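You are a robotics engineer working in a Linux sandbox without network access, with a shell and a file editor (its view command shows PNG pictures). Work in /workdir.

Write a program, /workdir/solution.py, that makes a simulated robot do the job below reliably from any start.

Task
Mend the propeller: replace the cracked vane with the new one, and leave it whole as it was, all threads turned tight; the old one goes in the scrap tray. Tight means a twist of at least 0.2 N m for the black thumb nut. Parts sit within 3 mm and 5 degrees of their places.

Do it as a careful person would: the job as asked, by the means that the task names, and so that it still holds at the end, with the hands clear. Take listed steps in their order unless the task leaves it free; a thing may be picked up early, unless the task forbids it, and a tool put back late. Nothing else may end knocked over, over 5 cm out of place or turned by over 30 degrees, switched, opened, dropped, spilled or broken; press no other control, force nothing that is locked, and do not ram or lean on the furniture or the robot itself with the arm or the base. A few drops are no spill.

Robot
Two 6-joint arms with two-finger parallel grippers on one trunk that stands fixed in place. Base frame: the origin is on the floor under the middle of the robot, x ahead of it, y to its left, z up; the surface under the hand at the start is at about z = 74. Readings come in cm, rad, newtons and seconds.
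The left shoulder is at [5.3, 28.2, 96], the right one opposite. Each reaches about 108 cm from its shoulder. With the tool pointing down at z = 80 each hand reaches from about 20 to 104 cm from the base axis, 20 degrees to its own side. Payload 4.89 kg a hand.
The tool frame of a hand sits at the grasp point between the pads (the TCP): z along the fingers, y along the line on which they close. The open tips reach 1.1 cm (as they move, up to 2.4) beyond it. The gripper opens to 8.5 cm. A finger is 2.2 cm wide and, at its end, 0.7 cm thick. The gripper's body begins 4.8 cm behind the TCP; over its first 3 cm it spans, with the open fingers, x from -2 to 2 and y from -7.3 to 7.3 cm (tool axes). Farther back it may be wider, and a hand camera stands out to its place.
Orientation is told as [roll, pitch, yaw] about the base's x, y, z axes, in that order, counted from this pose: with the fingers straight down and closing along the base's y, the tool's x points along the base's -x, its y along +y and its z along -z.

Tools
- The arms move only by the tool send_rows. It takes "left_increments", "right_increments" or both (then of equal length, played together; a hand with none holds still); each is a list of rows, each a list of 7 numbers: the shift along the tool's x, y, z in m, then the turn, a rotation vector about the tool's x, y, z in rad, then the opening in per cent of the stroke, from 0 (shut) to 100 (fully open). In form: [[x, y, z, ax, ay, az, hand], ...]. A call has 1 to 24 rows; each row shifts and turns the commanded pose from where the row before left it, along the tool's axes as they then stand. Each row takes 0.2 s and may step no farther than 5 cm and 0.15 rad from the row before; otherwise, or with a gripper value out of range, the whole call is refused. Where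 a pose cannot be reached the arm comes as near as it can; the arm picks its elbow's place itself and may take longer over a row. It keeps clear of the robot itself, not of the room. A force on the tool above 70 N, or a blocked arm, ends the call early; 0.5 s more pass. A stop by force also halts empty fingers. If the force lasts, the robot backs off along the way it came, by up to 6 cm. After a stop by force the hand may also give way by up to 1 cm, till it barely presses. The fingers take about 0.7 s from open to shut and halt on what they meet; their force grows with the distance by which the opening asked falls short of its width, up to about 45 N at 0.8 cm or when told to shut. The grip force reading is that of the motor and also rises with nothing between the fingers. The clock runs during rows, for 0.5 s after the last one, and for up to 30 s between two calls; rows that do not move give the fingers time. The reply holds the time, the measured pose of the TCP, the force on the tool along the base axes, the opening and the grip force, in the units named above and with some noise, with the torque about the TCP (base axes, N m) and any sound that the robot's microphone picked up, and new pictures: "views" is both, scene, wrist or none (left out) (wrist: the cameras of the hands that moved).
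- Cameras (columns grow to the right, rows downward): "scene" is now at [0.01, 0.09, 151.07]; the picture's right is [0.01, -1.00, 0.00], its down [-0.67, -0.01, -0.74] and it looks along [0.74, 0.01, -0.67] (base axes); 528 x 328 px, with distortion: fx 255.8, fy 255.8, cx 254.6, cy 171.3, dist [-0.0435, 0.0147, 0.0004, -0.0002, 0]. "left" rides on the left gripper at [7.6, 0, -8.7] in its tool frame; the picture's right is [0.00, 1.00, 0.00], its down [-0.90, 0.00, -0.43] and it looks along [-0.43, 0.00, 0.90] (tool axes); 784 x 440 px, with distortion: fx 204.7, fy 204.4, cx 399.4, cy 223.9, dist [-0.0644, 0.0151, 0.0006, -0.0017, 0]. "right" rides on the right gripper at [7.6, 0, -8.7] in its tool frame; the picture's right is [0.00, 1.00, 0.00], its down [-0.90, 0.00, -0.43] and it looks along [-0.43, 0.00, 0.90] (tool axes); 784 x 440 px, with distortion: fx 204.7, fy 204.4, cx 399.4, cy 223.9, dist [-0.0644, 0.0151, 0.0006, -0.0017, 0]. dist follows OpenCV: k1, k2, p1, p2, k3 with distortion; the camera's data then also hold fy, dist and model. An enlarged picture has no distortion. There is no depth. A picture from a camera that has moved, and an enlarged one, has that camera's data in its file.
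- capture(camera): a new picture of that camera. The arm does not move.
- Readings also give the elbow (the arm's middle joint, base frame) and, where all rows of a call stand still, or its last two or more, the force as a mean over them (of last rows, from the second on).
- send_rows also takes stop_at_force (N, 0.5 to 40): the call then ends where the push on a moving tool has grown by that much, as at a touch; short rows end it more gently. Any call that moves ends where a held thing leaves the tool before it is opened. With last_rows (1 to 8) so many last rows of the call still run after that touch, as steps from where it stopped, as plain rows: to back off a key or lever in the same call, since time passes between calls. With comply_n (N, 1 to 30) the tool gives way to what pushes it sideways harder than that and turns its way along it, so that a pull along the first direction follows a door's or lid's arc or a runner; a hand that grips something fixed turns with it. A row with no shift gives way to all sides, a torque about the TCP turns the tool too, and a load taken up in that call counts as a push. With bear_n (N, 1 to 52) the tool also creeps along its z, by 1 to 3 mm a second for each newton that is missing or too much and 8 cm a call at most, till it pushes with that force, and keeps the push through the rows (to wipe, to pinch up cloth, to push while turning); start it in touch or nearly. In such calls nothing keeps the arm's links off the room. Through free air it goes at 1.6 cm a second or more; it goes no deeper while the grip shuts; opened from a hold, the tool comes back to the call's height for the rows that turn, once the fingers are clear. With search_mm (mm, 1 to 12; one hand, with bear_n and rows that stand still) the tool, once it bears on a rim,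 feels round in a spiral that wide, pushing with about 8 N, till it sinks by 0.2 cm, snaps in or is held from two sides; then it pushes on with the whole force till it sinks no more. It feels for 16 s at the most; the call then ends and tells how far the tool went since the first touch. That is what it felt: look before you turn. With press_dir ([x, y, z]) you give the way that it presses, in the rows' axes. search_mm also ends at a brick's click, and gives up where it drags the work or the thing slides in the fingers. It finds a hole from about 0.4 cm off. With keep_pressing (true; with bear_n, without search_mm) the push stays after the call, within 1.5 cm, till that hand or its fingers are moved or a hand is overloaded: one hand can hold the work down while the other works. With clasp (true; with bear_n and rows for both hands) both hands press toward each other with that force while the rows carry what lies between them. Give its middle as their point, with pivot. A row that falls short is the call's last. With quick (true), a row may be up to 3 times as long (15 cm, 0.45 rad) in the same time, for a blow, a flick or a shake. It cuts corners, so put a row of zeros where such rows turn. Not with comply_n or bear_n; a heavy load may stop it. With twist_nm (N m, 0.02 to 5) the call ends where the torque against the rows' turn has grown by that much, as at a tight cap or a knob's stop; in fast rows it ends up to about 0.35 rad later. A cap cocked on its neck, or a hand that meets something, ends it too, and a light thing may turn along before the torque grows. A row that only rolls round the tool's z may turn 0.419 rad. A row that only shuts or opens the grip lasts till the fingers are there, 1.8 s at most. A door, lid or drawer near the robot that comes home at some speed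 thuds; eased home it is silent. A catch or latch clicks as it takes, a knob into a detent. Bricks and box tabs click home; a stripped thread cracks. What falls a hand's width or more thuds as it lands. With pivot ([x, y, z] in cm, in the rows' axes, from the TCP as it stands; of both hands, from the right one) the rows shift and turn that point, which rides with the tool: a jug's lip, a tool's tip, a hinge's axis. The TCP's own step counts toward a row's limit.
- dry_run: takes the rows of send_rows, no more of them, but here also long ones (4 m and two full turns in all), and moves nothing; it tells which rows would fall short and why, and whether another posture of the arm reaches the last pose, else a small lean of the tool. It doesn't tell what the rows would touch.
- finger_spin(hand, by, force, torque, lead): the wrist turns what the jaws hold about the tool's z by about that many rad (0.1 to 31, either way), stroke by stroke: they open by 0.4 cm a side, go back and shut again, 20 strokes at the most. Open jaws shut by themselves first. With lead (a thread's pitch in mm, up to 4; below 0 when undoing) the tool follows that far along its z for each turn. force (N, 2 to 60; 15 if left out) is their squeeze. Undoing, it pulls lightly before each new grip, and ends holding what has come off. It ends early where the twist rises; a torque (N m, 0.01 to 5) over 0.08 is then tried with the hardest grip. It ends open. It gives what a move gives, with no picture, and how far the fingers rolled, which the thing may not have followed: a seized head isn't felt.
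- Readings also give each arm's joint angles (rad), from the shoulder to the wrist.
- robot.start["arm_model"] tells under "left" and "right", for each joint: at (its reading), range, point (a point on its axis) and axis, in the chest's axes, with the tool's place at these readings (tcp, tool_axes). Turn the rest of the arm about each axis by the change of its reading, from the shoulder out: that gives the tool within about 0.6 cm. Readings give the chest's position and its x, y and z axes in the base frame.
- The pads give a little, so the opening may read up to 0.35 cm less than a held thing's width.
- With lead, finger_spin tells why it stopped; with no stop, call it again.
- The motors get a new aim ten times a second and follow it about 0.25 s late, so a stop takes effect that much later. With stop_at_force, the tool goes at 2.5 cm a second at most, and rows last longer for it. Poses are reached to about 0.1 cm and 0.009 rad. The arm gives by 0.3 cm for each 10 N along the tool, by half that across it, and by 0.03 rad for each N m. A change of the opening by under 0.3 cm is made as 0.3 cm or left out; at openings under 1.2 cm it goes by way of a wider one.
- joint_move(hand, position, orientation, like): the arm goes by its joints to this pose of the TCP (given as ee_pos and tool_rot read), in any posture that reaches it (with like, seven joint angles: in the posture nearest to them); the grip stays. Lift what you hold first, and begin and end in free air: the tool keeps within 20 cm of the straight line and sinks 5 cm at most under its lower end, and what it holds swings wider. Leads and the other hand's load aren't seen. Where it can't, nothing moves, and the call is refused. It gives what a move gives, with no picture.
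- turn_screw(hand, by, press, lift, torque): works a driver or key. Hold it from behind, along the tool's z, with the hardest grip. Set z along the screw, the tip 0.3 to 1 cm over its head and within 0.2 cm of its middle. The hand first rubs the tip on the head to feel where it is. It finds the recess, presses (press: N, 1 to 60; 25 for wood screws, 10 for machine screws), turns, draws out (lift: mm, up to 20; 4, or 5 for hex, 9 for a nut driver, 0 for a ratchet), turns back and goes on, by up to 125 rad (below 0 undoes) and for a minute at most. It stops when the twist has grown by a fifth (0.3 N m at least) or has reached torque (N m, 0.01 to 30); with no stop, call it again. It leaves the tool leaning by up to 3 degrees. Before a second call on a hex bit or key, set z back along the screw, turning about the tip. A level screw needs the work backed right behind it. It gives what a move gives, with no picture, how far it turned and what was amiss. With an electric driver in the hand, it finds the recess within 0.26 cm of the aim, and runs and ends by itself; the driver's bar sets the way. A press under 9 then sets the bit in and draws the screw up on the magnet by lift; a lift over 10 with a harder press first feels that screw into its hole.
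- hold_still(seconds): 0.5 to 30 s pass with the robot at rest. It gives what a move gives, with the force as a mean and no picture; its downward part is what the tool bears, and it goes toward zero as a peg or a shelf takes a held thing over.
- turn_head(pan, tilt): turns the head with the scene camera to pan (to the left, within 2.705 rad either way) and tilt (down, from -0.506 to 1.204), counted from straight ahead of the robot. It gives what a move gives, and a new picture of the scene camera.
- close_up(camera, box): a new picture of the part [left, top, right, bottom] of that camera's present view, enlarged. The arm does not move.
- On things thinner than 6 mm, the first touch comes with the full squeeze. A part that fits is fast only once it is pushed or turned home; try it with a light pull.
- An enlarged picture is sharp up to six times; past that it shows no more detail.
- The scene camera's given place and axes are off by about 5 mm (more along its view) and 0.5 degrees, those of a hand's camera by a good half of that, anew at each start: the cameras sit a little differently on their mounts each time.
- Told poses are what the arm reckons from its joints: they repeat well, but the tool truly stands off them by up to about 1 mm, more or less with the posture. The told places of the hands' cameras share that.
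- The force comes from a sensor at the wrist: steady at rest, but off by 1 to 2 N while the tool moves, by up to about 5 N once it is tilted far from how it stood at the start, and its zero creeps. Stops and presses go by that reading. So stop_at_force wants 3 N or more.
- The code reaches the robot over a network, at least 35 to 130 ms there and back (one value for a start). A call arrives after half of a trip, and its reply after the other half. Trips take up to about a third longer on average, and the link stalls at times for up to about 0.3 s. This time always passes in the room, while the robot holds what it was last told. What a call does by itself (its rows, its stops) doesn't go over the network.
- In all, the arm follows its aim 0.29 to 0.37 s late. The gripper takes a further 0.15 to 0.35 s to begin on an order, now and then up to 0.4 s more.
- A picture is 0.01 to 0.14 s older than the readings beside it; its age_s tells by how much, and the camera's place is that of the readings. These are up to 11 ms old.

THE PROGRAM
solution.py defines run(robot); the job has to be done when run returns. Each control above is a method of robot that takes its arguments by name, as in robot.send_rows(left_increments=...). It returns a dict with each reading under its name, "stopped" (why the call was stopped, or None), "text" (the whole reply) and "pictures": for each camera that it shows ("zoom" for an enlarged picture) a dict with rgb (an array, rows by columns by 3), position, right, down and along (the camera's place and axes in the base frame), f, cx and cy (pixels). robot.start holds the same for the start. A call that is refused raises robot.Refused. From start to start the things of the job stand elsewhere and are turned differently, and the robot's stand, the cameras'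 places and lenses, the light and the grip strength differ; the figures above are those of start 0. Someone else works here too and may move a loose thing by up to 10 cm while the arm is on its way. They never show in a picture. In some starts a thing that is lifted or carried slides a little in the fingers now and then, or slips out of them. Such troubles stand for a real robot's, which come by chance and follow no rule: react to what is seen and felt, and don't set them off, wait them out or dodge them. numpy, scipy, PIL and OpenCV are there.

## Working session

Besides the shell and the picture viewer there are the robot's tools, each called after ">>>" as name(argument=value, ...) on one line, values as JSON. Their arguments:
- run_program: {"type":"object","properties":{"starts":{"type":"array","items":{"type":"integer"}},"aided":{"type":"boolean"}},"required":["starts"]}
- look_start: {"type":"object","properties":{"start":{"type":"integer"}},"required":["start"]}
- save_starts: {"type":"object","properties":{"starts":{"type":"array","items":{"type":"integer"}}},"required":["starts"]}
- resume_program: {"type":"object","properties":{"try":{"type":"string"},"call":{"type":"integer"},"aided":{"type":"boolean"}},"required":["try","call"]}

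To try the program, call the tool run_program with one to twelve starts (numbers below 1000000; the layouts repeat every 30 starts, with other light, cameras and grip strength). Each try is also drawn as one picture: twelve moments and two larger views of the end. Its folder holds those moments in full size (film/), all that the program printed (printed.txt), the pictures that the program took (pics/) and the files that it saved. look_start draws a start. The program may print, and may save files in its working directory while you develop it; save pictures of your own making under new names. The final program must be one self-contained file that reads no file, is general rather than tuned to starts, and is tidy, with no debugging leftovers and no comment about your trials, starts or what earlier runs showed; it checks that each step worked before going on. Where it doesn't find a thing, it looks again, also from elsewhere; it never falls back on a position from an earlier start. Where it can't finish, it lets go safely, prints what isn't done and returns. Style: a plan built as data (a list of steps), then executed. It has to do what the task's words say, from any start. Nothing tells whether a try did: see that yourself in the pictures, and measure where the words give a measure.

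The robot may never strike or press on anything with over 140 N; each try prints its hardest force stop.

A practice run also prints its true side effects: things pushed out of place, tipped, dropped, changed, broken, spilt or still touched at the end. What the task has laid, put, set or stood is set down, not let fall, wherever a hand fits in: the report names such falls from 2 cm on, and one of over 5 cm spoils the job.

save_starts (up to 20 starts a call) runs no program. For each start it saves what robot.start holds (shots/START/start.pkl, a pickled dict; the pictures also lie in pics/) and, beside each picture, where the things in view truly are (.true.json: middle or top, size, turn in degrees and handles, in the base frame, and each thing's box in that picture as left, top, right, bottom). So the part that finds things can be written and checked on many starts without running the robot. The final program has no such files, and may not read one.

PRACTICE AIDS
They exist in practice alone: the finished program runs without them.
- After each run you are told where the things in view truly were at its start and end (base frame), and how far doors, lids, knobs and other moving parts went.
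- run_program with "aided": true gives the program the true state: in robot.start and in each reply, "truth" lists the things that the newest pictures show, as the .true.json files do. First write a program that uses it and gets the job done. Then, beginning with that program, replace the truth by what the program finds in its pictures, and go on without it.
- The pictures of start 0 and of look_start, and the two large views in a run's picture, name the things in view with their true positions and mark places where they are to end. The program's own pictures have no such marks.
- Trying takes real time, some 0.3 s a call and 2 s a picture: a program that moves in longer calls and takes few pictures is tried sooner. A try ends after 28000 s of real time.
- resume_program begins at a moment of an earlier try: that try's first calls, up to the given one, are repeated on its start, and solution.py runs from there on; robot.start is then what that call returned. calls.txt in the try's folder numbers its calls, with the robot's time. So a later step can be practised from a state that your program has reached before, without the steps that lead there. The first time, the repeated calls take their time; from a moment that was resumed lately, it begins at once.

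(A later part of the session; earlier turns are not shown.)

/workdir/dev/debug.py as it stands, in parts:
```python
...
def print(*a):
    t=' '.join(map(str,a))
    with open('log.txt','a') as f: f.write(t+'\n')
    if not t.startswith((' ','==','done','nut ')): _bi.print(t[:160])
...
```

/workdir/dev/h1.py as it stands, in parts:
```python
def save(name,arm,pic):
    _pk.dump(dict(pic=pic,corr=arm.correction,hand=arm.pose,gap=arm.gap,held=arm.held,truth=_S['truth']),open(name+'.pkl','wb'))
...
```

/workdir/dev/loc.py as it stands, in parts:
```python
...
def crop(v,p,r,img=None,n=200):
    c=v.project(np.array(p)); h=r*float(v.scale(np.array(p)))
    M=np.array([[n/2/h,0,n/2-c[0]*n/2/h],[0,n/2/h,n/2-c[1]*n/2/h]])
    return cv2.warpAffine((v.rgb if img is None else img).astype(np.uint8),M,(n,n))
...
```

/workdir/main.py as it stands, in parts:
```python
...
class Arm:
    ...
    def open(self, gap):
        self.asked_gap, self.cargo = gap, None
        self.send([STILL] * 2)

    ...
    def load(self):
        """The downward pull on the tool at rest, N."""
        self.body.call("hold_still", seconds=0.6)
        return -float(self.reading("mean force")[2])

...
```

```bash
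cd /workdir && cat src/c_arm.py
```

```text
# ------------------------------------------------------------------------ arms

ROW_SHIFT, ROW_TURN, ROW_ROLL, CALL_ROWS = 4.8, 0.145, 0.415, 24
STILL = np.zeros(6)
JOINTS = [0, 1, 3, 4, 5, 6]
ELBOW_BEND = 0.28


class Body:
    """The robot, its newest readings and its two arms."""

    def __init__(self, robot):
        self.robot = robot
        self.readings = dict(robot.start)
        self.left, self.right = Arm(self, "left"), Arm(self, "right")

    def call(self, control, **arguments):
        try:
            reply = getattr(self.robot, control)(**arguments)
        except self.robot.Refused as refusal:
            raise Trouble(f"{control} was refused: {refusal}") from refusal
        self.readings.update(reply)
        return reply

    def screens(self, cargo=True):
        """The bodies that may stand in a camera's way."""
        arms = (self.left, self.right)
        bodies = [apply(arm.pose, body) for arm in arms for body in hand_bodies(arm.gap)]
        return bodies + [apply(arm.cargo_pose, grown(part.points, 0.25))
                         for arm in arms if cargo and arm.cargo for part in arm.cargo.parts()]

    def other(self, arm):
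        return self.left if arm is self.right else self.right


class Arm:
    def __init__(self, body, side):
        self.body, self.side = body, side
        start = body.robot.start
        model = start["arm_model"][side]
        chest = np.eye(4)
        chest[:3] = np.column_stack([*start["chest axes"], start["chest position"]])
        self.rest_angles = np.array(model["at"])[JOINTS]
        self.limits = np.array(model["range"])[JOINTS]
        self.axes = np.array(model["axis"])[JOINTS] @ chest[:3, :3].T
        self.pivots = apply(chest, np.array(model["point"])[JOINTS])
        self.shoulder = self.pivots[0]
        self.rest = self.pose
        self.lens = View(start["pictures"][side])
        self.mount = inverse(self.rest) @ self.lens.told
        self.correction, self.asked_gap = None, FULL_GAP
        self.cargo = self.held = None       # the thing in the fingers, and its pose in the tool frame

    def reading(self, name):
        return np.array(self.body.readings[f"{self.side}_{name}"], float)

    @property
    def pose(self):
        return pose(*self.reading("ee_pos"), *self.reading("tool_rot")[::-1]) @ FINGERS_DOWN

    @property
    def gap(self):
        return float(self.reading("finger_gap"))

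    @property
    def yaw(self):
        return tool_yaw(self.pose)

    def azimuth(self, point):
        """The tool's yaw over this point with the last joint in the middle of its range."""
        sideways = (self.pivots[-1] - self.shoulder) @ self.axes[1]
        return bearing(self.shoulder, point) - math.asin(sideways / max(apart(self.shoulder, point), 20.0))

    def upright(self, point, z, turn=0.0):
        """The fingers-down pose over the point, turned from the middle of the last joint's range."""
        return tool([point[0], point[1], z], self.azimuth(point) + turn)

    # .................................................................... reach

    def forward(self, angles):
        chain, columns = np.eye(4), []
        for axis, pivot, change in zip(self.axes, self.pivots, angles - self.rest_angles):
            columns.append((chain[:3, :3] @ axis, apply(chain, pivot)))
            joint = np.eye(4)
            joint[:3, :3] = cv2.Rodrigues(axis * change)[0]
            joint[:3, 3] = pivot - joint[:3, :3] @ pivot
            chain = chain @ joint
        tip = chain @ self.rest
        axes, pivots = map(np.array, zip(*columns))
        return tip, np.c_[np.cross(axes, tip[:3, 3] - pivots) / 30, axes].T

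    def solve(self, target):
        """Joint angles for the pose in the arm's usual posture, and what is left of the way there."""
        angles = self.rest_angles.copy()
        swing = self.azimuth(place(target)) - self.azimuth(place(self.rest))
        angles[0] += swing * self.axes[0][2]
        angles[5] += wrap(tool_yaw(target) - tool_yaw(self.rest) - swing) * self.axes[5][2]
        for _ in range(40):
            tip, jacobian = self.forward(angles)
            miss = np.r_[(target[:3, 3] - tip[:3, 3]) / 30, cv2.Rodrigues(target[:3, :3] @ tip[:3, :3].T)[0][:, 0]]
            if np.linalg.norm(miss) < 1e-3:
                break
            step = np.linalg.solve(jacobian.T @ jacobian + 1e-3 * np.eye(6), jacobian.T @ miss)
            angles += step * min(1.0, 0.4 / abs(step).max())
            angles[2] = max(angles[2], 0.1)
        angles[5] = wrap(angles[5])
        return angles, float(np.linalg.norm(miss))

    def stretches_to(self, target):
        angles, miss = self.solve(target)
        return miss < 2e-3 and angles[2] > ELBOW_BEND

    def reaches(self, *targets, spare=0.05):
        """Whether the arm gets to all these poses with room left in every joint."""
        def within_limits(angles):
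            return np.all((angles > self.limits[:, 0] + spare) & (angles < self.limits[:, 1] - spare))

        return all(apart(self.shoulder, place(target) - 24 * target[:3, 2]) < 96 and self.stretches_to(target)
                   and within_limits(self.solve(target)[0]) for target in targets)

    def can_pinch(self, vane):
        return self.reaches(pinch(vane), pinch(vane, 4.5), spare=0.07)

    def drawn_in(self, frame):
        """The pose, shifted toward the shoulder as far as it has to be to lie within reach."""
        inward = bearing(place(frame), self.shoulder)
        shifted = (pose(pull * math.cos(inward), pull * math.sin(inward)) @ frame for pull in np.arange(0, 25, 0.5))
        return next(filter(self.stretches_to, shifted), frame)

    # ................................................................... moving

    def send(self, rows, **options):
        """Play rows of [shift in cm, turn] at the opening last asked; tell why they stopped, if they did."""
        opening = 100 * min(self.asked_gap, FULL_GAP) / FULL_GAP
        rows = [[*map(float, np.array(row[:3]) / 100), *map(float, row[3:]), opening] for row in rows]
        stopped = None
        for first in range(0, len(rows), CALL_ROWS):
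            reply = self.body.call("send_rows", **{f"{self.side}_increments": rows[first:first + CALL_ROWS]},
                                   **options)
            stopped = reply["stopped"]
            if stopped:
                break
        if self.cargo:
            if stopped and "left the tool" in stopped:
                self.body.call("hold_still", seconds=1.0)
            if self.gap < 0.6 * self.cargo.width:
                thing, self.cargo = self.cargo, None
                thing.dropped(self.pose @ self.held)
                raise Lost(f"the {thing.name} slipped out of the fingers")
        return stopped

    def leg(self, start, end, step, wrist):
        """Poses along a straight line, turning the way that the last joint allows."""
        first, last = tool_yaw(start), tool_yaw(end)
        turn = wrap(last - first)
        angles = self.solve(end)[0]
        joint_turn = (angles[0] - wrist[0]) * self.axes[0][2] + (angles[5] - wrist[1]) * self.axes[5][2]
        turn += 2 * math.pi * round((joint_turn - turn) / (2 * math.pi))
        lean = turned(-first * UP) @ start[:3, :3]
        change = Rotation.from_matrix(lean.T @ turned(-last * UP) @ end[:3, :3]).as_rotvec()
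        shift, swing = place(end) - place(start), abs(turn) + np.linalg.norm(change)
        count = max(1, math.ceil(max(np.linalg.norm(shift) / step, swing / min(ROW_TURN, 0.2 * step))))
        poses = []
        for share in np.arange(1, count) / count:
            between = pose(*(place(start) + share * shift))
            between[:3, :3] = turned((first + share * turn) * UP) @ lean @ turned(share * change)
            poses.append(self.drawn_in(between) if swing > 0.3 else between)
        return poses + [end], angles[[0, 5]]

    def path(self, targets, step):
        poses, wrist = [self.pose], self.reading("joint angles")[[0, 6]]
        for target in targets:
            leg, wrist = self.leg(poses[-1], target, step, wrist)
            poses += leg
        return poses

    def follow(self, poses, **options):
        """Go through the poses, the first of which is the present one."""
        rows = []
        for before, after in zip(poses, poses[1:]):
            row = untwist(inverse(before) @ after)
            count = max(1, math.ceil(np.linalg.norm(row[:3]) / ROW_SHIFT))
            rows += [np.r_[row[:3] / count, 0, 0, 0]] * (count - 1) + [np.r_[row[:3] / count, row[3:]]]
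        return self.send(rows if options else rows + [STILL], **options)

    def miss(self, target):
        return float(np.linalg.norm(place(target) - place(self.pose)))

    def move(self, *targets, step=4.0, gap=None):
        """Go through free air."""
        if gap is not None:
            self.asked_gap = gap
        self.travel(self.path(targets, step))

    def travel(self, poses):
        stopped = self.follow(poses)
        if stopped and "left the tool" not in stopped:
            raise Trouble(f"the {self.side} arm was {stopped}")
        if 0.4 < self.miss(poses[-1]) < 3.0:
            self.follow(self.path(poses[-1:], 1.0))
        if self.miss(poses[-1]) > 1.0:
            raise Trouble(f"the {self.side} arm did not get to {np.round(place(poses[-1]))}")

    def settle(self, target, within, tries=5):
        """Close in on the pose, as far as the plan view goes."""
        for _ in range(tries):
            if apart(place(target), place(self.pose)) < within and self.miss(target) < within + 0.12:
                return
            self.follow(self.path([target], 1.0))

    def feel(self, target, force=4.0, step=0.1):
        """Go slowly until something is touched; tell whether it was."""
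        return bool(self.follow(self.path([target], step), stop_at_force=force))

    def wiggle_down(self, z):
        """Bear down lightly and sway from side to side until the tool is below z; tell whether it is."""
        for sway in (0.12, 0.22, 0.22, 0.12):
            if self.pose[2, 3] > z:
                steps = np.diff(sway * np.sin(np.linspace(0, 4 * math.pi, 17)))
                self.send([[0, step, 0, 0, 0, 0] for step in steps], bear_n=4, press_dir=(-self.pose[2, :3]).tolist())
        return self.pose[2, 3] <= z

    def lift(self, z, step=1.5):
        if self.pose[2, 3] < z:
            self.move(at_height(self.pose, z), step=step)

    def roll(self, angle, gap, rise=0.0, pace=ROW_ROLL, **options):
        """Set the fingers, then turn the upright tool about itself; positive is clockwise from above."""
        wait = [] if gap == self.asked_gap else [STILL]
        self.asked_gap = gap
        count = max(1, math.ceil(abs(angle) / pace))
        return self.send(wait + [[0, 0, -rise / count, 0, 0, angle / count]] * count, **options)

    def room_to_roll(self, direction):
        """How far the last joint can still go, clockwise (1) or the other way (-1)."""
        return self.limits[5, 1] - 0.1 + direction * self.axes[5][2] * self.reading("joint angles")[6]

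    def open(self, gap):
        self.asked_gap, self.cargo = gap, None
        self.send([STILL] * 2)

    def grip(self, width, slack=0.25):
        self.asked_gap = 0.0
        self.send([STILL] * 2)
        if self.reading("finger_force") < 15 or self.gap > width + slack:
            self.body.call("hold_still", seconds=0.7)
        if abs(self.gap - width) > slack:
            raise Lost(f"the fingers shut to {self.gap:.1f} cm instead of {width:.1f}")

    def take(self, thing):
        """Note that the fingers now hold the thing, which lies where it was last seen."""
        self.cargo, self.held, thing.astray = thing, inverse(self.pose) @ thing.pose, True

    def carrying(self, frame):
        """The tool pose that puts the held thing at this pose."""
        return frame @ inverse(self.held)

    @property
    def cargo_pose(self):
        return self.pose @ self.held

    def load(self):
        """The downward pull on the tool at rest, N."""
        self.body.call("hold_still", seconds=0.6)
        return -float(self.reading("mean force")[2])

    # .................................................................. looking

    def view(self):
        picture = self.body.call("capture", camera=self.side)["pictures"][self.side]
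        return View(picture, self.correction, self.body.screens())

    def look(self, point, radius, at_cargo=False):
        """An enlarged picture of what lies within radius of the point."""
        camera = self.pose @ self.mount
        height, width = self.lens.clear.shape
        depth = max(apply(inverse(camera), point)[2], 1.0)
        half = np.clip(self.lens.focal[0] * radius / depth, height / 12, height / 2) * np.array([width / height, 1])
        middle = np.clip(self.lens.project(point, camera), half, [width, height] - half)
        corners = [int(round(value)) for value in (*(middle - half), *(middle + half))]
        picture = self.body.call("close_up", camera=self.side, box=corners)["pictures"]["zoom"]
        return View(picture, self.correction, self.body.screens(cargo=not at_cargo))
```

```bash
cd /workdir && python3 - <<'E'
from PIL import Image, ImageDraw
names=['169_zoom','171_zoom','179_left','184_left','193_zoom','195_zoom','201_zoom','205_zoom','215_left','219_left','228_zoom','230_zoom']
W,H=420,300
im=Image.new('RGB',(W*4,H*3))
for i,n in enumerate(names):
    p=Image.open(f'runs/039_start254/pics/{n}.png').convert('RGB'); p.thumbnail((W,H))
    ImageDraw.Draw(p).text((3,3),n,fill=(255,0,255))
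    im.paste(p,((i%4)*W,(i//4)*H))
im.save('dev/m254.png')
E
```

```text
(no output)
```

View /workdir/dev/m254.png

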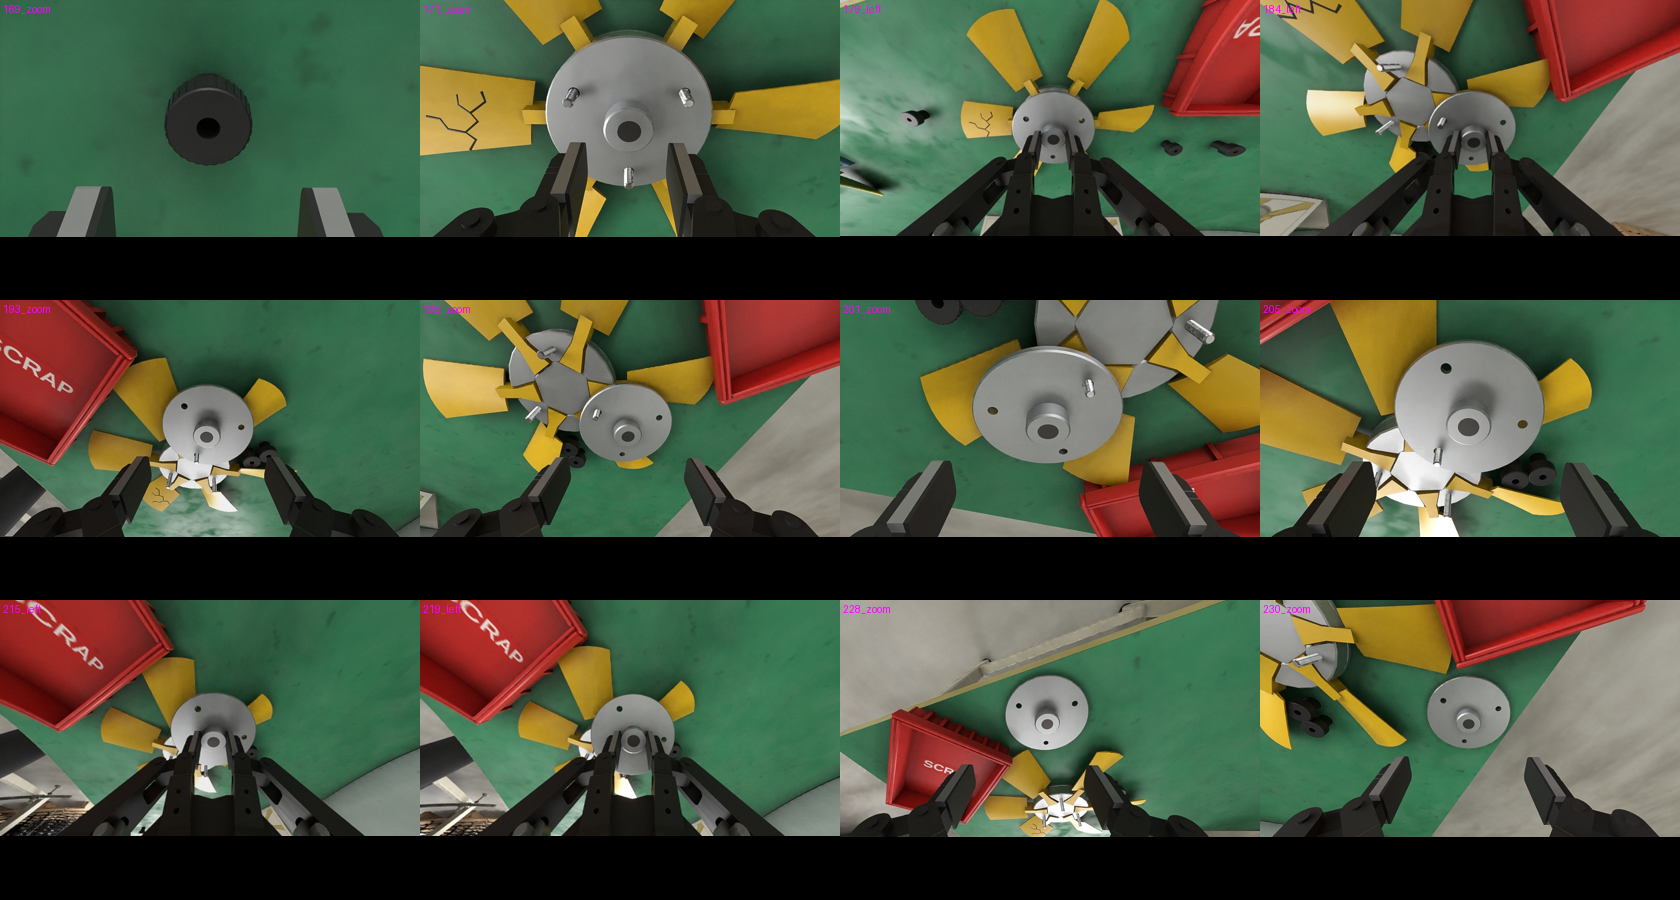

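```bash
cd /workdir && python3 - <<'E'
from PIL import Image, ImageDraw
import json
im=Image.new('RGB',(1600,700))
for i,n in enumerate(['179_left','184_left']):
    p=Image.open(f'runs/039_start254/pics/{n}.png').convert('RGB').crop((280,130,520,340)).resize((800,700),Image.LANCZOS)
    im.paste(p,(i*800,0))
    print(n,json.load(open(f'runs/039_start254/pics/{n}.json')))
im.save('dev/m254.png')
E
sed -n 1,110p src/a_base.py | grep -n -E "^[A-Z_, ]+ = " ; grep -n -E "^[A-Z_, ]+ = " src/d_things.py src/b_vision.py; grep -n "class Plate" -A48 src/d_things.py; grep -n "def peaks" -A14 src/d_things.py; cat mk.sh; ls dev
```

```text
179_left {'position': [72.72, 14.77, 90.9], 'right': [0.2972, 0.9548, -0.0026], 'down': [0.8589, -0.2661, 0.4376], 'along': [0.4172, -0.1322, -0.8991], 'f': 204.7, 'cx': 399.4, 'cy': 223.9, 'fy': 204.4, 'dist': [-0.0644, 0.0151, 0.0006, -0.0017, 0], 'model': 'radial', 'age_s': 0.024}
184_left {'position': [84.54, 51.58, 87.84], 'right': [-0.1853, 0.9827, -0.0052], 'down': [0.878, 0.168, 0.4483], 'along': [0.4414, 0.0784, -0.8939], 'f': 204.7, 'cx': 399.4, 'cy': 223.9, 'fy': 204.4, 'dist': [-0.0644, 0.0151, 0.0006, -0.0017, 0], 'model': 'radial', 'age_s': 0.037}
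19:BENCH = 74.0
20:HUB_RADIUS, HUB_TOP = 5.18, 2.2
21:STUD_CIRCLE, STUD_TOP, STUD_WIDTH = 3.8, 4.6, 0.66
22:ROOT_CIRCLE, ROOT_FLOOR, ROOT_HEIGHT, NECK_WIDTH = 2.6, 0.7, 1.6, 1.0
23:PROPELLER_RADIUS = 15.2
24:PLATE_SEAT, PLATE_THICK, BOSS_TOP, BOSS_WIDTH = 2.3, 0.55, 1.86, 2.98
25:NUT_SEAT, NUT_HEIGHT, NUT_WIDTH, NUT_FOOT = 2.89, 2.24, 2.44, 1.62
26:THREAD_PITCH, THREAD_LENGTH = 0.1, 0.63
27:TRAY_LENGTH, TRAY_WIDTH, TRAY_RIM, TRAY_FLOOR, TRAY_LIP = 19.0, 13.0, 3.5, 0.4, 0.5
28:FULL_GAP = 8.53
29:LEAN_LIMITS, SIDE_LIMIT = (-0.55, 0.87), 0.6
30:SIXTH = math.pi / 3
31:UP = np.array([0.0, 0.0, 1.0])
108:FINGERS_DOWN = np.diag([-1.0, 1.0, -1.0, 1.0])
src/d_things.py:5:LEVEL = (1.0, 1.0, 0, 0, 0, 0.1)
src/d_things.py:6:HOLDER_FLOOR = 0.76
src/d_things.py:7:BOSS_GRIP = 3.3                 # from the plate's underside up to the tool
src/d_things.py:8:COLOURS = {"yellow": "yellow", "blade": "yellow", "grey": "grey", None: "grey", "red": "red",
src/d_things.py:10:ROUND = np.radians(np.arange(0, 360, 15))
src/b_vision.py:223:WEIGHTS = {"blade": 0.25, "black": 1.5, "hole": 1.5, "bore": 1.5}
src/b_vision.py:224:CAMERA_SPREAD = np.array([0.3, 0.3, 0.4, 0.006, 0.006, 0.006])
158:class Plate(Loose):
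159-    name, radius, middle, width = "clamp plate", 6.5, (0, 0, PLATE_THICK), BOSS_WIDTH
160-    colour, steepest, footprint, heaviest = "grey", 0.9, 6.0, 3.5
161-
162-    def parts(self):
163-        return plate_parts(holes=True)
164-
165-    def points(self):
166-        return cylinder(HUB_RADIUS, 0, PLATE_THICK)
167-
168-    def bodies(self):
169-        return super().bodies() + [(apply(self.pose, self.points()), "grey")]
170-
171-    def rests(self, guess):
172-        """Level on the bench, on the hub or on the tops of the studs."""
173-        return [pose(*place(guess)[:2], BENCH + level) for level in (0, PLATE_SEAT + 0.07, STUD_TOP)]
174-
175-    def grips(self):
176-        holds = [self.pose @ tool([0, 0, BOSS_GRIP], yaw, lean) for yaw in ROUND for lean in (0, -0.25, 0.25)]
177-        return [Grip(hold, hold, BOSS_WIDTH, 3 * tilt(inverse(self.pose) @ hold @ FINGERS_DOWN)) for hold in holds]
178-
179-    def patches(self):
180-        return [(ring(HUB_RADIUS, 0), "grey")]
181-
182-    def refine(self, view):
183-        disc = fit([view], plate_parts(holes=False), self.pose, (1, 1, 0, 0, 0, 0), (0.8, 0.4, 0.2))
184-        if disc.share < 0.55:
185-            return None
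186-        angles = np.radians(np.arange(360))
187-        circle = view.project(apply(disc.pose, ring(STUD_CIRCLE, PLATE_THICK, 360)))[None]
188-        darkness = view.sample(view.ink("hole"), circle)[0]
189-        spots = gaussian_filter1d(darkness, 2.5, mode="wrap") - gaussian_filter1d(darkness, 10, mode="wrap")
190-        spots *= cv2.erode(view.sample(view.clear, circle), np.ones((1, 15), np.uint8))[0]
191-        start = disc.pose @ pose(yaw=angles[spots.reshape(3, 120).sum(0).argmax()])
192-        result = fit([view], self.parts(), start, LEVEL, (0.25, 0.12))
193-        return result.pose if result.share > 0.55 else None
194-
195-
196-class Nut(Loose):
197-    name, radius, middle, spread, width = "thumb nut", 3.5, (0, 0, 1.4), (1, 1, 0, 0, 0, 0), NUT_WIDTH
198-    map_scale, least_share = 5.0, 0.7
199-    colour, steepest, footprint, elbow_room, plain_share = "black", math.pi, 3.8, 2.2, 0.6
200-
201-    def parts(self):
202-        return nut_parts()
203-
204-    def rests(self, guess):
205-        """On either end or on its side, on the bench or on top of the propeller."""
206-        middle, poses = apply(guess, self.middle), []
143:    def peaks(self):
144-        """What stands up from the hub: (place, radius, top)."""
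145-        return [(self.centre, BOSS_WIDTH / 2, BENCH + PLATE_SEAT + BOSS_TOP)] + [
146-            (self.stud_place(k), NUT_WIDTH / 2, BENCH + NUT_SEAT + NUT_HEIGHT + self.nut_rise[k])
147-            if k in self.nut_rise else (self.stud_place(k), 0.35, BENCH + STUD_TOP) for k in range(3)]
148-
149-    def patches(self):
150-        blade = vane_parts()[-1].points
151-        return [(apply(slot_pose(k), blade), "yellow") for k in range(6)] + [(ring(HUB_RADIUS, 0), "grey")]
152-
153-    def spotted(self, frame):
154-        sixths = 0 if self.pose is None else round(wrap(heading(self.pose) - heading(frame)) / SIXTH)
155-        self.pose = frame @ pose(yaw=sixths * SIXTH)
156-
157-
#!/bin/bash
cd /workdir; cat src/a_base.py src/b_vision.py src/c_arm.py src/d_things.py src/e_job.py > main.py
if [ "$1" = final ]; then cp main.py solution.py; else cat main.py dev/debug.py "$@" > solution.py; fi
python -c "import ast;ast.parse(open('solution.py').read())"; python -m pyflakes main.py 2>/dev/null
C0.npy
ba.py
col.py
debug.py
e1.py
e10.py
e11.py
e12.py
e2.py
e3.py
e4.py
e5.py
e6.py
e7.py
e8.py
e9.py
ed.py
geo.py
h1.py
h2.py
h3.py
h4.py
inject.py
lay.py
lib0.py
loc.py
m254.png
mkresume.py
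mont.py
offs.py
pic.py
reach.py
s1.py
t1.py
t10.py
t11.py
t12.py
t13.py
t14.py
t15.py
t16.py
t17.py
t18.py
t19.py
t2.py
t20.py
t3.py
t4.py
t5.py
t6.py
t7.py
t8.py
t9.py
vis.py
x_par.py
x_plate.py
x_short.py
x_tray.py
```

View /workdir/dev/m254.png

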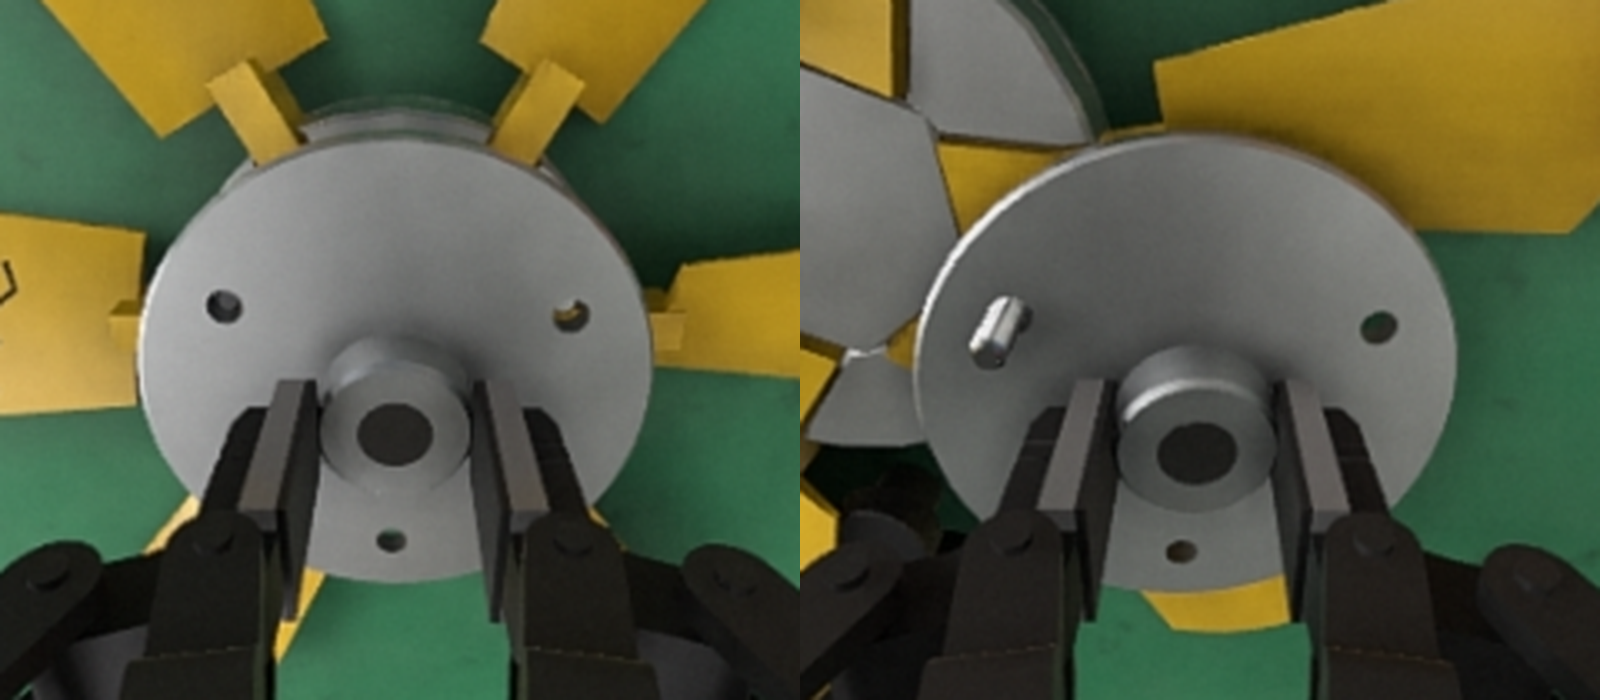

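```bash
cd /workdir && cp solution.py solution_v5.py && cat dev/debug.py | head -80; cat dev/x_plate.py | head -70; cat dev/inject.py | head -70
```

```text
# ===== development wrapper =====
import pickle as _pk, sys as _sys, time as _time
_T0=_time.process_time()
import builtins as _bi
def print(*a):
    t=' '.join(map(str,a))
    with open('log.txt','a') as f: f.write(t+'\n')
    if not t.startswith((' ','==','done','nut ')): _bi.print(t[:160])
def _show(T): return np.r_[T[:3,3].round(2),np.degrees(Rotation.from_matrix(T[:3,:3]).as_euler('xyz'))[::-1].round(1)].tolist()
_S={'n':0,'body':None,'truth':{}}
_call=Body.call
def _dcall(self,control,**kw):
    _S['n']+=1; _S['body']=self
    if self.readings['clock']>globals().get('LIMIT',1e9): raise SystemExit('time guard')
    r=_call(self,control,**kw)
    if r.get('stopped'):
        side='left' if 'left_increments' in kw else 'right'
        print('      #%d t%.0f STOP %s %s F%s'%(_S['n'],self.readings['clock'],r['stopped'][:100].split(';')[0],r.get(side+'_ee_pos'),r.get(side+'_ft_force')))
    for k,v in r.items():
        if ('sound' in k or 'heard' in k or 'out of reach' in k or 'short' in k): print('      #%d %s: %s'%(_S['n'],k,v))
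    for l in r.get('text','').split('\n'):
        if any(w in l for w in ('thud','crack','click','microphone')) and 'cracked vane' not in l: print('      #%d TEXT %s'%(_S['n'],l[:200]))
    if r.get('truth'): _S['truth']=[t for t in r['truth'] if 'centre' in t]
    return r
Body.call=_dcall
_fit=fit
def _near(p):
    if not _S['truth']: return ''
    t=min(_S['truth'],key=lambda t:np.linalg.norm(np.array(t['centre'])-p)); return ' | %s %s %s t%s'%(t['name'][-9:],t['centre'],t['yaw'],t['tilt'])
def fit(views,parts,start,spread,*a,**k):
    r=_fit(views,parts,start,spread,*a,**k)
    if _S.get('quiet'): return r
    who=_sys._getframe(1); name=who.f_code.co_name+':'+getattr(who.f_locals.get('self'),'name','')
    pts=np.concatenate([p.points for p in parts]); mid=apply(r.pose,(pts.max(0)+pts.min(0))/2)
    print('    #%d t%.0f fit %s %s sh %.2f n %d'%(_S['n'],_S['body'].readings['clock'],name,_show(r.pose),r.share,r.count)+_near(mid)+(' corr %s'%untwist(r.correction).round(4).tolist() if k.get('calibrate') else ''))
    return r
_match=Plan.match
def _dmatch(self,*a):
    r=_match(self,*a); print('    #%d match %s %.2f %s'%(_S['n'],_sys._getframe(1).f_locals.get('thing',Thing).name,r[0],None if r[1] is None else _show(r[1])[:4])); return r
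Plan.match=_dmatch
_cs=Job.crack_shares
def _dcs(self,arm):
    r=_cs(self,arm); print('    cracks',r.round(4).tolist()); return r
Job.crack_shares=_dcs
_settle=Arm.settle
def _dsettle(self,target,within,tries=5):
    n=_S['n']; _settle(self,target,within,tries); print('      #%d settle %d calls, off %s'%(_S['n'],_S['n']-n,(place(self.pose)-place(target)).round(2).tolist()))
Arm.settle=_dsettle
_roll=Arm.roll
def _droll(self,angle,gap,*a,**k):
    r=_roll(self,angle,gap,*a,**k)
    if gap==0: print('      #%d roll %.2f p %s F %s Tz %s gap %.2f'%(_S['n'],angle,self.reading('ee_pos').tolist(),self.reading('ft_force').tolist(),self.reading('ft_torque')[2],self.gap))
    return r
Arm.roll=_droll
_load=Arm.load
def _dload(self):
    r=_load(self); print('      load %.2f'%r); return r
Arm.load=_dload
_carry=carry_out
def _state(job):
    import copy
    d={k:v for k,v in job.__dict__.items() if k not in ('body','arms','worker','helper')}
    def plain(v):
        if isinstance(v,(Thing,Plan)): return ('obj',type(v).__name__,{a:b for a,b in v.__dict__.items()})
        if isinstance(v,list): return [plain(x) for x in v]
        return v
    d={k:plain(v) for k,v in d.items()}
    return dict(job=d,worker=job.worker and job.worker.side,arms={a.side:dict(correction=a.correction,asked_gap=a.asked_gap) for a in job.arms},n=_S['n'],start=job.body.robot.start)
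def carry_out(job,step):
    i=[k for k,s in enumerate(PLAN) if s is step][0]
    print('== step %d %s  (call %d, t %.0f, cpu %.0f)'%(i,step.title,_S['n'],job.body.readings['clock'],_time.process_time()-_T0))
    st=_state(job)
    if i>0: st['start']=None
    if i>1: st['job']['bench']=None
    _pk.dump(st,open('state%02d.pkl'%i,'wb'))
    return _carry(job,step)
_locate=Job.locate
_vr=Job.views_round

SEED,CHANCE,LAST,LIMIT,RMAX,KINDS=7,1.0,'none',2200,8.0,Plate
RETRIES=3
_uh=Job.unhook_plate
def _duh(self,arm):
    a=arm.cargo_pose; _uh(self,arm); print('  UNHOOK',_show(a),_show(arm.cargo_pose),arm.reading('ft_force').tolist())
Job.unhook_plate=_duh
def run(robot):
    job=Job(robot)
    for step in PLAN[:9]+[PLAN[9],PLAN[12]]*3:
        _INJ['done'].clear()
        if not carry_out(job,step): print('Not done',step.title); return

# ===== emulated slips =====
_INJ={'done':set(),'step':'','rng':None,'k':0}
_carry2=carry_out
def carry_out(job,step):
    _INJ['step']=step.title; _INJ['job']=job
    if _INJ['rng'] is None: _INJ['rng']=np.random.default_rng(int(abs(job.body.robot.start['right_ee_pos'][0]*1000))+SEED)
    _INJ['r']=_INJ['rng'].uniform(0,1); _INJ['on']=_INJ['rng'].uniform()<CHANCE
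    if step.title==LAST: return False
    return _carry2(job,step)
_travel=Arm.travel
def _itravel(self,poses):
    key=_INJ['step']
    if isinstance(self.cargo,globals().get('KINDS',Loose)) and _INJ['on'] and key not in _INJ['done'] and len(poses)>4 and apart(place(poses[0]),place(poses[-1]))>5:
        th=self.cargo; hub=_INJ['job'].propeller.centre
        r=np.array([apart(apply(p@self.held,th.middle),hub) for p in poses])
        idx=np.nonzero(r<globals().get('RMAX',16 if isinstance(th,Nut) else 20))[0]
        if isinstance(th,Vane) and _INJ['r']*10%1<0.25: idx=np.arange(len(poses))
        if len(idx):
            i=int(np.clip(idx[int(_INJ['r']*len(idx))],1,len(poses)-1)); _INJ['done'].add(key)
            rows=[]
            ps=poses[:i+3]
            for k,(a,b) in enumerate(zip(ps,ps[1:])):
                row=untwist(inverse(a)@b); rows.append([*map(float,row[:3]/100),*map(float,row[3:]),0.0 if k<i-2 else 100*(th.width+0.9)/FULL_GAP])
            rows+=[[0.0]*6+[rows[-1][6]]]*2
            cut=max(0,len(rows)-20)
            for part in (rows[:cut][:24],rows[:cut][24:],rows[cut:]):
                if part: self.body.call('send_rows',**{self.side+'_increments':part})
            print('INJECT %s r=%.1f'%(th.name,r[i]))
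            self.body.call('hold_still',seconds=1.0)
            self.send([STILL]*3); self.send([STILL]*3)
            print('INJECT: caught again'); poses=self.path(poses[min(i+3,len(poses)-1):],1.5)
    return _travel(self,poses)
Arm.travel=_itravel
```

```bash
cd /workdir && cat > solution.py <<'E'
import numpy as np
def show(tag, r):
    t = r.get("truth") or []
    print(tag, r["left_ee_pos"], r["left_tool_rot"], r["left_ft_force"], r["left_finger_gap"])
    for x in t:
        if x.get("name") in ("clamp plate", "propeller hub"):
            print("    ", {k: v for k, v in x.items() if k not in ("box", "boxes")})
def run(robot):
    show("start", robot.start)
    show("cap", robot.capture(camera="left"))
    for i in range(5):
        r = robot.send_rows(left_increments=[[0, 0.015, 0, 0, 0, 0, 0], [0, 0, 0, 0, 0, 0, 0]], views="wrist")
        show(i, r)
E
```

```text
(no output)
```

>>> resume_program(try="039_start254", call=145, aided=true)

```text
start 254: the program crashed; ended at 343 s after 1 calls; force stops 0; side effects: rp plate is still touched; picture: runs/040_start254/film.png
truly, at the start (base frame, cm): propeller hub middle [80.1, 12.6, 76.3], turned -48.0 degrees; vane middle [86.0, 6.1, 75.5], turned -48.0 degrees; vane middle [88.7, 14.5, 75.5], turned 12.0 degrees; vane middle [82.8, 21.0, 75.5], turned 72.0 degrees; vane middle [74.2, 19.1, 75.5], turned 132.0 degrees; vane middle [71.5, 10.7, 75.5], turned -168.0 degrees; vane middle [81.3, -35.5, 75.4], turned 0.0 degrees; clamp plate middle [80.1, 12.6, 77.2], turned -48.0 degrees; black thumb nut middle [83.7, 11.4, 78.0], turned -48.0 degrees; black thumb nut middle [79.3, 16.3, 78.0], turned -48.0 degrees; black thumb nut middle [77.3, 10.0, 78.0], turned -48.0 degrees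; cracked vane middle [77.4, 4.2, 75.5], turned -108.0 degrees; scrap tray top [75.9, 39.0, 74.4], turned -106.0 degrees; scrap tray middle [75.9, 39.0, 75.7], turned -106.0 degrees
truly, at the end (base frame, cm): propeller hub middle [80.1, 12.5, 76.3], turned -47.0 degrees; vane middle [86.1, 6.1, 75.3], turned -47.0 degrees; vane middle [88.7, 14.5, 75.3], turned 13.0 degrees; vane middle [82.7, 20.9, 75.3], turned 73.0 degrees; vane middle [74.1, 18.9, 75.3], turned 133.0 degrees; vane middle [71.5, 10.5, 75.3], turned -167.0 degrees; vane middle [81.3, -35.5, 75.4], turned 0.0 degrees; clamp plate middle [80.1, 12.5, 79.4], turned -48.0 degrees; black thumb nut middle [91.9, 32.0, 75.1], turned 134.0 degrees; black thumb nut middle [95.1, 42.1, 75.1], turned 138.0 degrees; black thumb nut middle [73.0, -9.0, 75.1], turned 107.0 degrees; cracked vane middle [77.5, 4.0, 75.3], turned -107.0 degrees; scrap tray top [75.9, 39.0, 74.4], turned -106.0 degrees; scrap tray middle [75.9, 39.0, 75.7], turned -106.0 degrees; propeller leaflet middle [121.7, -0.9, 87.3], turned -108.0 degrees
start [80.09, 12.49, 82.29] [-0.004, -0.01, -0.302] [0.2, 0.2, -2.9] 2.94
     {'name': 'propeller hub', 'centre': [80.1, 12.5, 76.3], 'size': [10.4, 10.4, 4.6], 'yaw': -47.0, 'tilt': 0, 'foot_top_z': [74.0, 78.6]}
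     {'name': 'clamp plate', 'centre': [80.1, 12.5, 79.4], 'size': [10.4, 10.4, 1.9], 'yaw': -48.0, 'tilt': 1, 'foot_top_z': [78.4, 80.5]}
Traceback (most recent call last):
  File "solution.py", line 10, in run
    show("cap", robot.capture(camera="left"))
    ~~~~^^^^^^^^^^^^^^^^^^^^^^^^^^^^^^^^^^^^^
  File "solution.py", line 4, in show
    print(tag, r["left_ee_pos"], r["left_tool_rot"], r["left_ft_force"], r["left_finger_gap"])
               ~^^^^^^^^^^^^^^^
KeyError: 'left_ee_pos'
```

```bash
cd /workdir && sed -n 218,300p src/b_vision.py; sed -n 12,75p src/d_things.py; grep -n "class Tray" -A30 src/d_things.py; cat dev/ed.py
```

```text
    offsets = (peak + fraction - 20) / 20 * reach * 1.25
    return np.where((here > 0.12) & (abs(offsets) < 1.1 * reach), offsets, np.nan)


Fit = namedtuple("Fit", "pose share count correction")
WEIGHTS = {"blade": 0.25, "black": 1.5, "hole": 1.5, "bore": 1.5}
CAMERA_SPREAD = np.array([0.3, 0.3, 0.4, 0.006, 0.006, 0.006])


def fit(views, parts, start, spread, reaches=(0.5, 0.25, 0.12), calibrate=False):
    """Lay the parts' outline on the edges in the views.

    spread says how far each of the six freedoms may be off start, in the parts' frame (0 holds it).
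    share tells how much of the visible outline was found.  calibrate also solves for the camera's mount.
    """
    spread = np.r_[spread, CAMERA_SPREAD if calibrate else np.zeros(6)]
    loose = spread > 0
    values = np.zeros(12)
    mount = inverse(views[0].told) @ views[0].camera

    def misses(free, marks):
        trial = np.zeros(12)
        trial[loose] = free
        frame, correction = start @ twist(trial[:6]), mount @ twist(trial[6:])
        return np.concatenate([np.sum((view.project(apply(frame, points), view.told @ correction) - targets)
                                      * normals, 1) / scale for view, points, normals, targets, scale in marks])

    share = count = 0
    for reach in reaches:
        frame, marks, weights, count = start @ twist(values[:6]), [], [], 0
        for view in views:
            view.camera = view.told @ mount @ twist(values[6:])
            for ink, points, normals in outline(view, parts, frame):
                pixels, scale = view.project(apply(frame, points)), view.scale(apply(frame, points))
                slack = 0.3 if ink == "blade" else 0
                offsets = find_edges(view, ink, pixels, normals, max(reach, slack) * scale)
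                found = ~np.isnan(offsets)
                count += len(found)
                marks.append((view, points[found], normals[found],
                              (pixels + offsets[:, None] * normals)[found], scale[found]))
                weights.append(np.full(found.sum(), WEIGHTS.get(ink, 1.0)))
        if sum(map(len, weights)) < 8:
            return Fit(frame, 0.0, count, mount)
        weights = np.concatenate(weights)
        noise = 0.3 * reach

        def cost(free):
            errors = misses(free, marks) * weights / noise
            softened = np.sign(errors) * np.sqrt(np.log1p(errors ** 2))
            return np.r_[softened, free / spread[loose]]

        values[loose] = least_squares(cost, values[loose], x_scale=spread[loose], max_nfev=20).x
        share = float(np.sum(abs(misses(values[loose], marks)) * np.minimum(weights, 1) < 0.6 * reach)) / count
    return Fit(start @ twist(values[:6]), share, count, mount @ twist(values[6:]))


def novelty(view, colour, known, bench):
    """A picture that is high where the colour shows though no known body of it stands, and low where it lacks.

    known lists (points of a convex body, colour); bench is the map on which "open" marks where to look.
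    """
    areas = {shade: np.zeros_like(view.clear) for shade in ("yellow", "grey", "black", "red", "blue")}
    for points, shade in known:
        if apply(inverse(view.camera), points)[:, 2].min() > 1:
            fill(areas[shade], view.project(grown(points, 0.15)), 1)
    covered, hub = np.any(list(areas.values()), 0), areas["grey"] > 0
    rgb = cv2.GaussianBlur(view.rgb, (0, 0), 1.0)
    shows = colours(rgb)[colour]
    if colour == "black" and hub.any():
        shows &= ~hub | (rgb[..., 1] < 0.6 * np.percentile(rgb[..., 1][hub], 75))
    pixels = np.dstack(np.indices(view.clear.shape)[::-1])
    rays = np.dstack([(pixels - view.centre) / view.focal, np.ones(view.clear.shape)]) @ view.camera[:3, :3].T
    ground = place(view.camera) + rays * (BENCH - view.camera[2, 3]) / np.minimum(rays[..., 2:], -0.01)
    fresh = np.where(areas[colour], 0.0 if colour == "black" else 0.3, bench.at(bench.colour["open"], ground) | covered)
    value = np.where(shows, fresh, np.where(covered, -0.3, -1.0))
    return (value * view.clear).astype(np.float32)


def guess_poses(views, images, points, near, distance, steepest, solids):
    """Poses outside the solids at which a body's points fall on the high parts of the images: [(score, pose)]."""
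    random = np.random.default_rng(0)
    middle, count = points.mean(0), 12000
    size = np.linalg.norm(points - middle, axis=1).max()
# The tool comes to hold; in shutting to width, the fingers turn the thing as if the tool had come to square.
# drawback tells how much worse the grip is than the best of its kind.
Grip = namedtuple("Grip", "hold square width drawback")


class Thing:
    """Something on the bench: how it looks, and where it was last seen."""

    name, radius, middle, spread, width = "", 5.0, (0, 0, 0), LEVEL, 0.0
    yaws, map_scale, fringe, least_share = (0.0,), 3.0, 0.3, 0.55

    def __init__(self, frame=None):
        self.pose = frame

    @property
    def centre(self):
        return apply(self.pose, self.middle)

    def points(self):
        return np.concatenate([part.points for part in self.parts()])

    def bodies(self):
        """The convex bodies that it is made of, where it now is: (points, colour)."""
        return [(apply(self.pose, part.points), COLOURS[part.ink]) for part in self.parts()]

    def refine(self, view):
        """The fitted pose, if the view shows the thing about where it is expected."""
        result = fit([view], self.parts(), self.pose, self.spread, view.reaches)
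        return result.pose if result.share > self.least_share and result.count > 30 else None

    def spotted(self, frame):
        """Take a rough place from a map."""
        self.pose = frame


class Loose(Thing):
    """Something that the hands carry.  It is astray from being gone for until it is seen where it belongs."""

    astray, colour, steepest, resting = False, "", 0.0, np.eye(4)
    least_room, footprint, elbow_room, heaviest, plain_share = 0.05, 0.0, 0.5, 1.5, 0.45

    def dropped(self, frame):
        """Expect the thing on the bench under this pose."""
        self.pose = pose(*place(frame)[:2], BENCH, heading(frame)) @ self.resting

    def lies_flat(self):
        frame = self.pose @ inverse(self.resting)
        return tilt(frame) < 0.15 and abs(apply(frame, apply(self.resting, self.middle))[2]
                                          - apply(self.resting, self.middle)[2] - BENCH) < 0.3

    def find(self, views, known, bench, distance):
        """The best fit near the last place, in any attitude, to what is new in the views; None if nothing is."""
        points = surface([part.points for part in self.parts() if COLOURS[part.ink] == self.colour], self.radius / 7)
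        images = [novelty(view, self.colour, known, bench) for view in views]
        solids = [half_spaces(body) for body, _ in known if apart(body.mean(0), self.centre) < distance + 12]
        solids.append(np.array([[0, 0, 1, 0.2 - BENCH]]))
        guesses = guess_poses(views, images, points, self.centre, distance, self.steepest, solids)
        guesses, fits = [frame for score, frame in guesses if score > 0.02], self.fits_near(views, [self.pose])
        for _ in range(4):
            fits = [result for result in fits if not buried(apply(result.pose, points), solids)]
            if guesses and all(result.share < 0.85 for result in fits):
                close = [apart(apply(frame, self.middle), apply(guesses[0], self.middle)) < 2.5 for frame in guesses]
                fits += self.fits_near(views, list(itertools.compress(guesses, close)))
                guesses = [frame for frame, used in zip(guesses, close) if not used]
292:class Tray(Thing):
293-    name, radius, middle = "scrap tray", 13.0, (0, 0, TRAY_RIM / 2)
294-    yaws, map_scale, fringe = np.radians(np.arange(0, 180, 6)), 2.0, 1.5
295-
296-    def parts(self):
297-        return tray_parts()
298-
299-    def patches(self):
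300-        return [(tray_parts()[0].points, "red")]
301-
302-    def bodies(self):
303-        x, y = TRAY_LENGTH / 2, TRAY_WIDTH / 2
304-        walls = [box((-x, x), (side * y, side * (y - 0.8)), (0, TRAY_RIM)) for side in (-1, 1)]
305-        walls += [box((side * x, side * (x - 0.8)), (-y, y), (0, TRAY_RIM)) for side in (-1, 1)]
306-        return [(apply(self.pose, body), "red") for body in walls + [box((-x, x), (-y, y), (0, TRAY_FLOOR))]]
307-
308-    def refine(self, view):
309-        """Lay the tray, any way round, so that the sight lines to red meet it and those to the bench do not."""
310-        plan, eye = Plan([view], self.centre, 22, BENCH + TRAY_RIM, 2.0), place(view.camera)
311-        red, plain = plan.colour["red"], plan.colour["red"] | plan.colour["green"]
312-        if red.sum() < 0.25 * TRAY_LENGTH * TRAY_WIDTH * plan.scale ** 2:
313-            return None
314-        depths = np.linspace(1, (eye[2] - BENCH) / (eye[2] - plan.z), 4)
315-        lines = eye + depths[:, None, None] * (plan.points[plain] - eye)
316-
317-        def misses(values):
318-            beyond = Tray(pose(*values[:2], BENCH, values[2])).distance(lines).min(0) - TRAY_LIP
319-            return np.maximum(np.where(red[plain], beyond, -beyond), 0)
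320-
321-        starts = [[*plan.points[red].mean(0)[:2], heading(self.pose) + turn] for turn in ROUND[:12:3]]
322-        best = min((least_squares(misses, start, loss="cauchy") for start in starts), key=lambda trial: trial.cost)
def edit(p,*pairs):
    s=open('/workdir/src/'+p).read()
    for a,b in pairs:
        assert a in s,(p,a)
        s=s.replace(a,b)
    open('/workdir/src/'+p,'w').write(s)
def between(p,a,b,new):
    s=open('/workdir/src/'+p).read(); i=s.index(a); j=s.index(b,i)
    open('/workdir/src/'+p,'w').write(s[:i]+new+s[j:])
```

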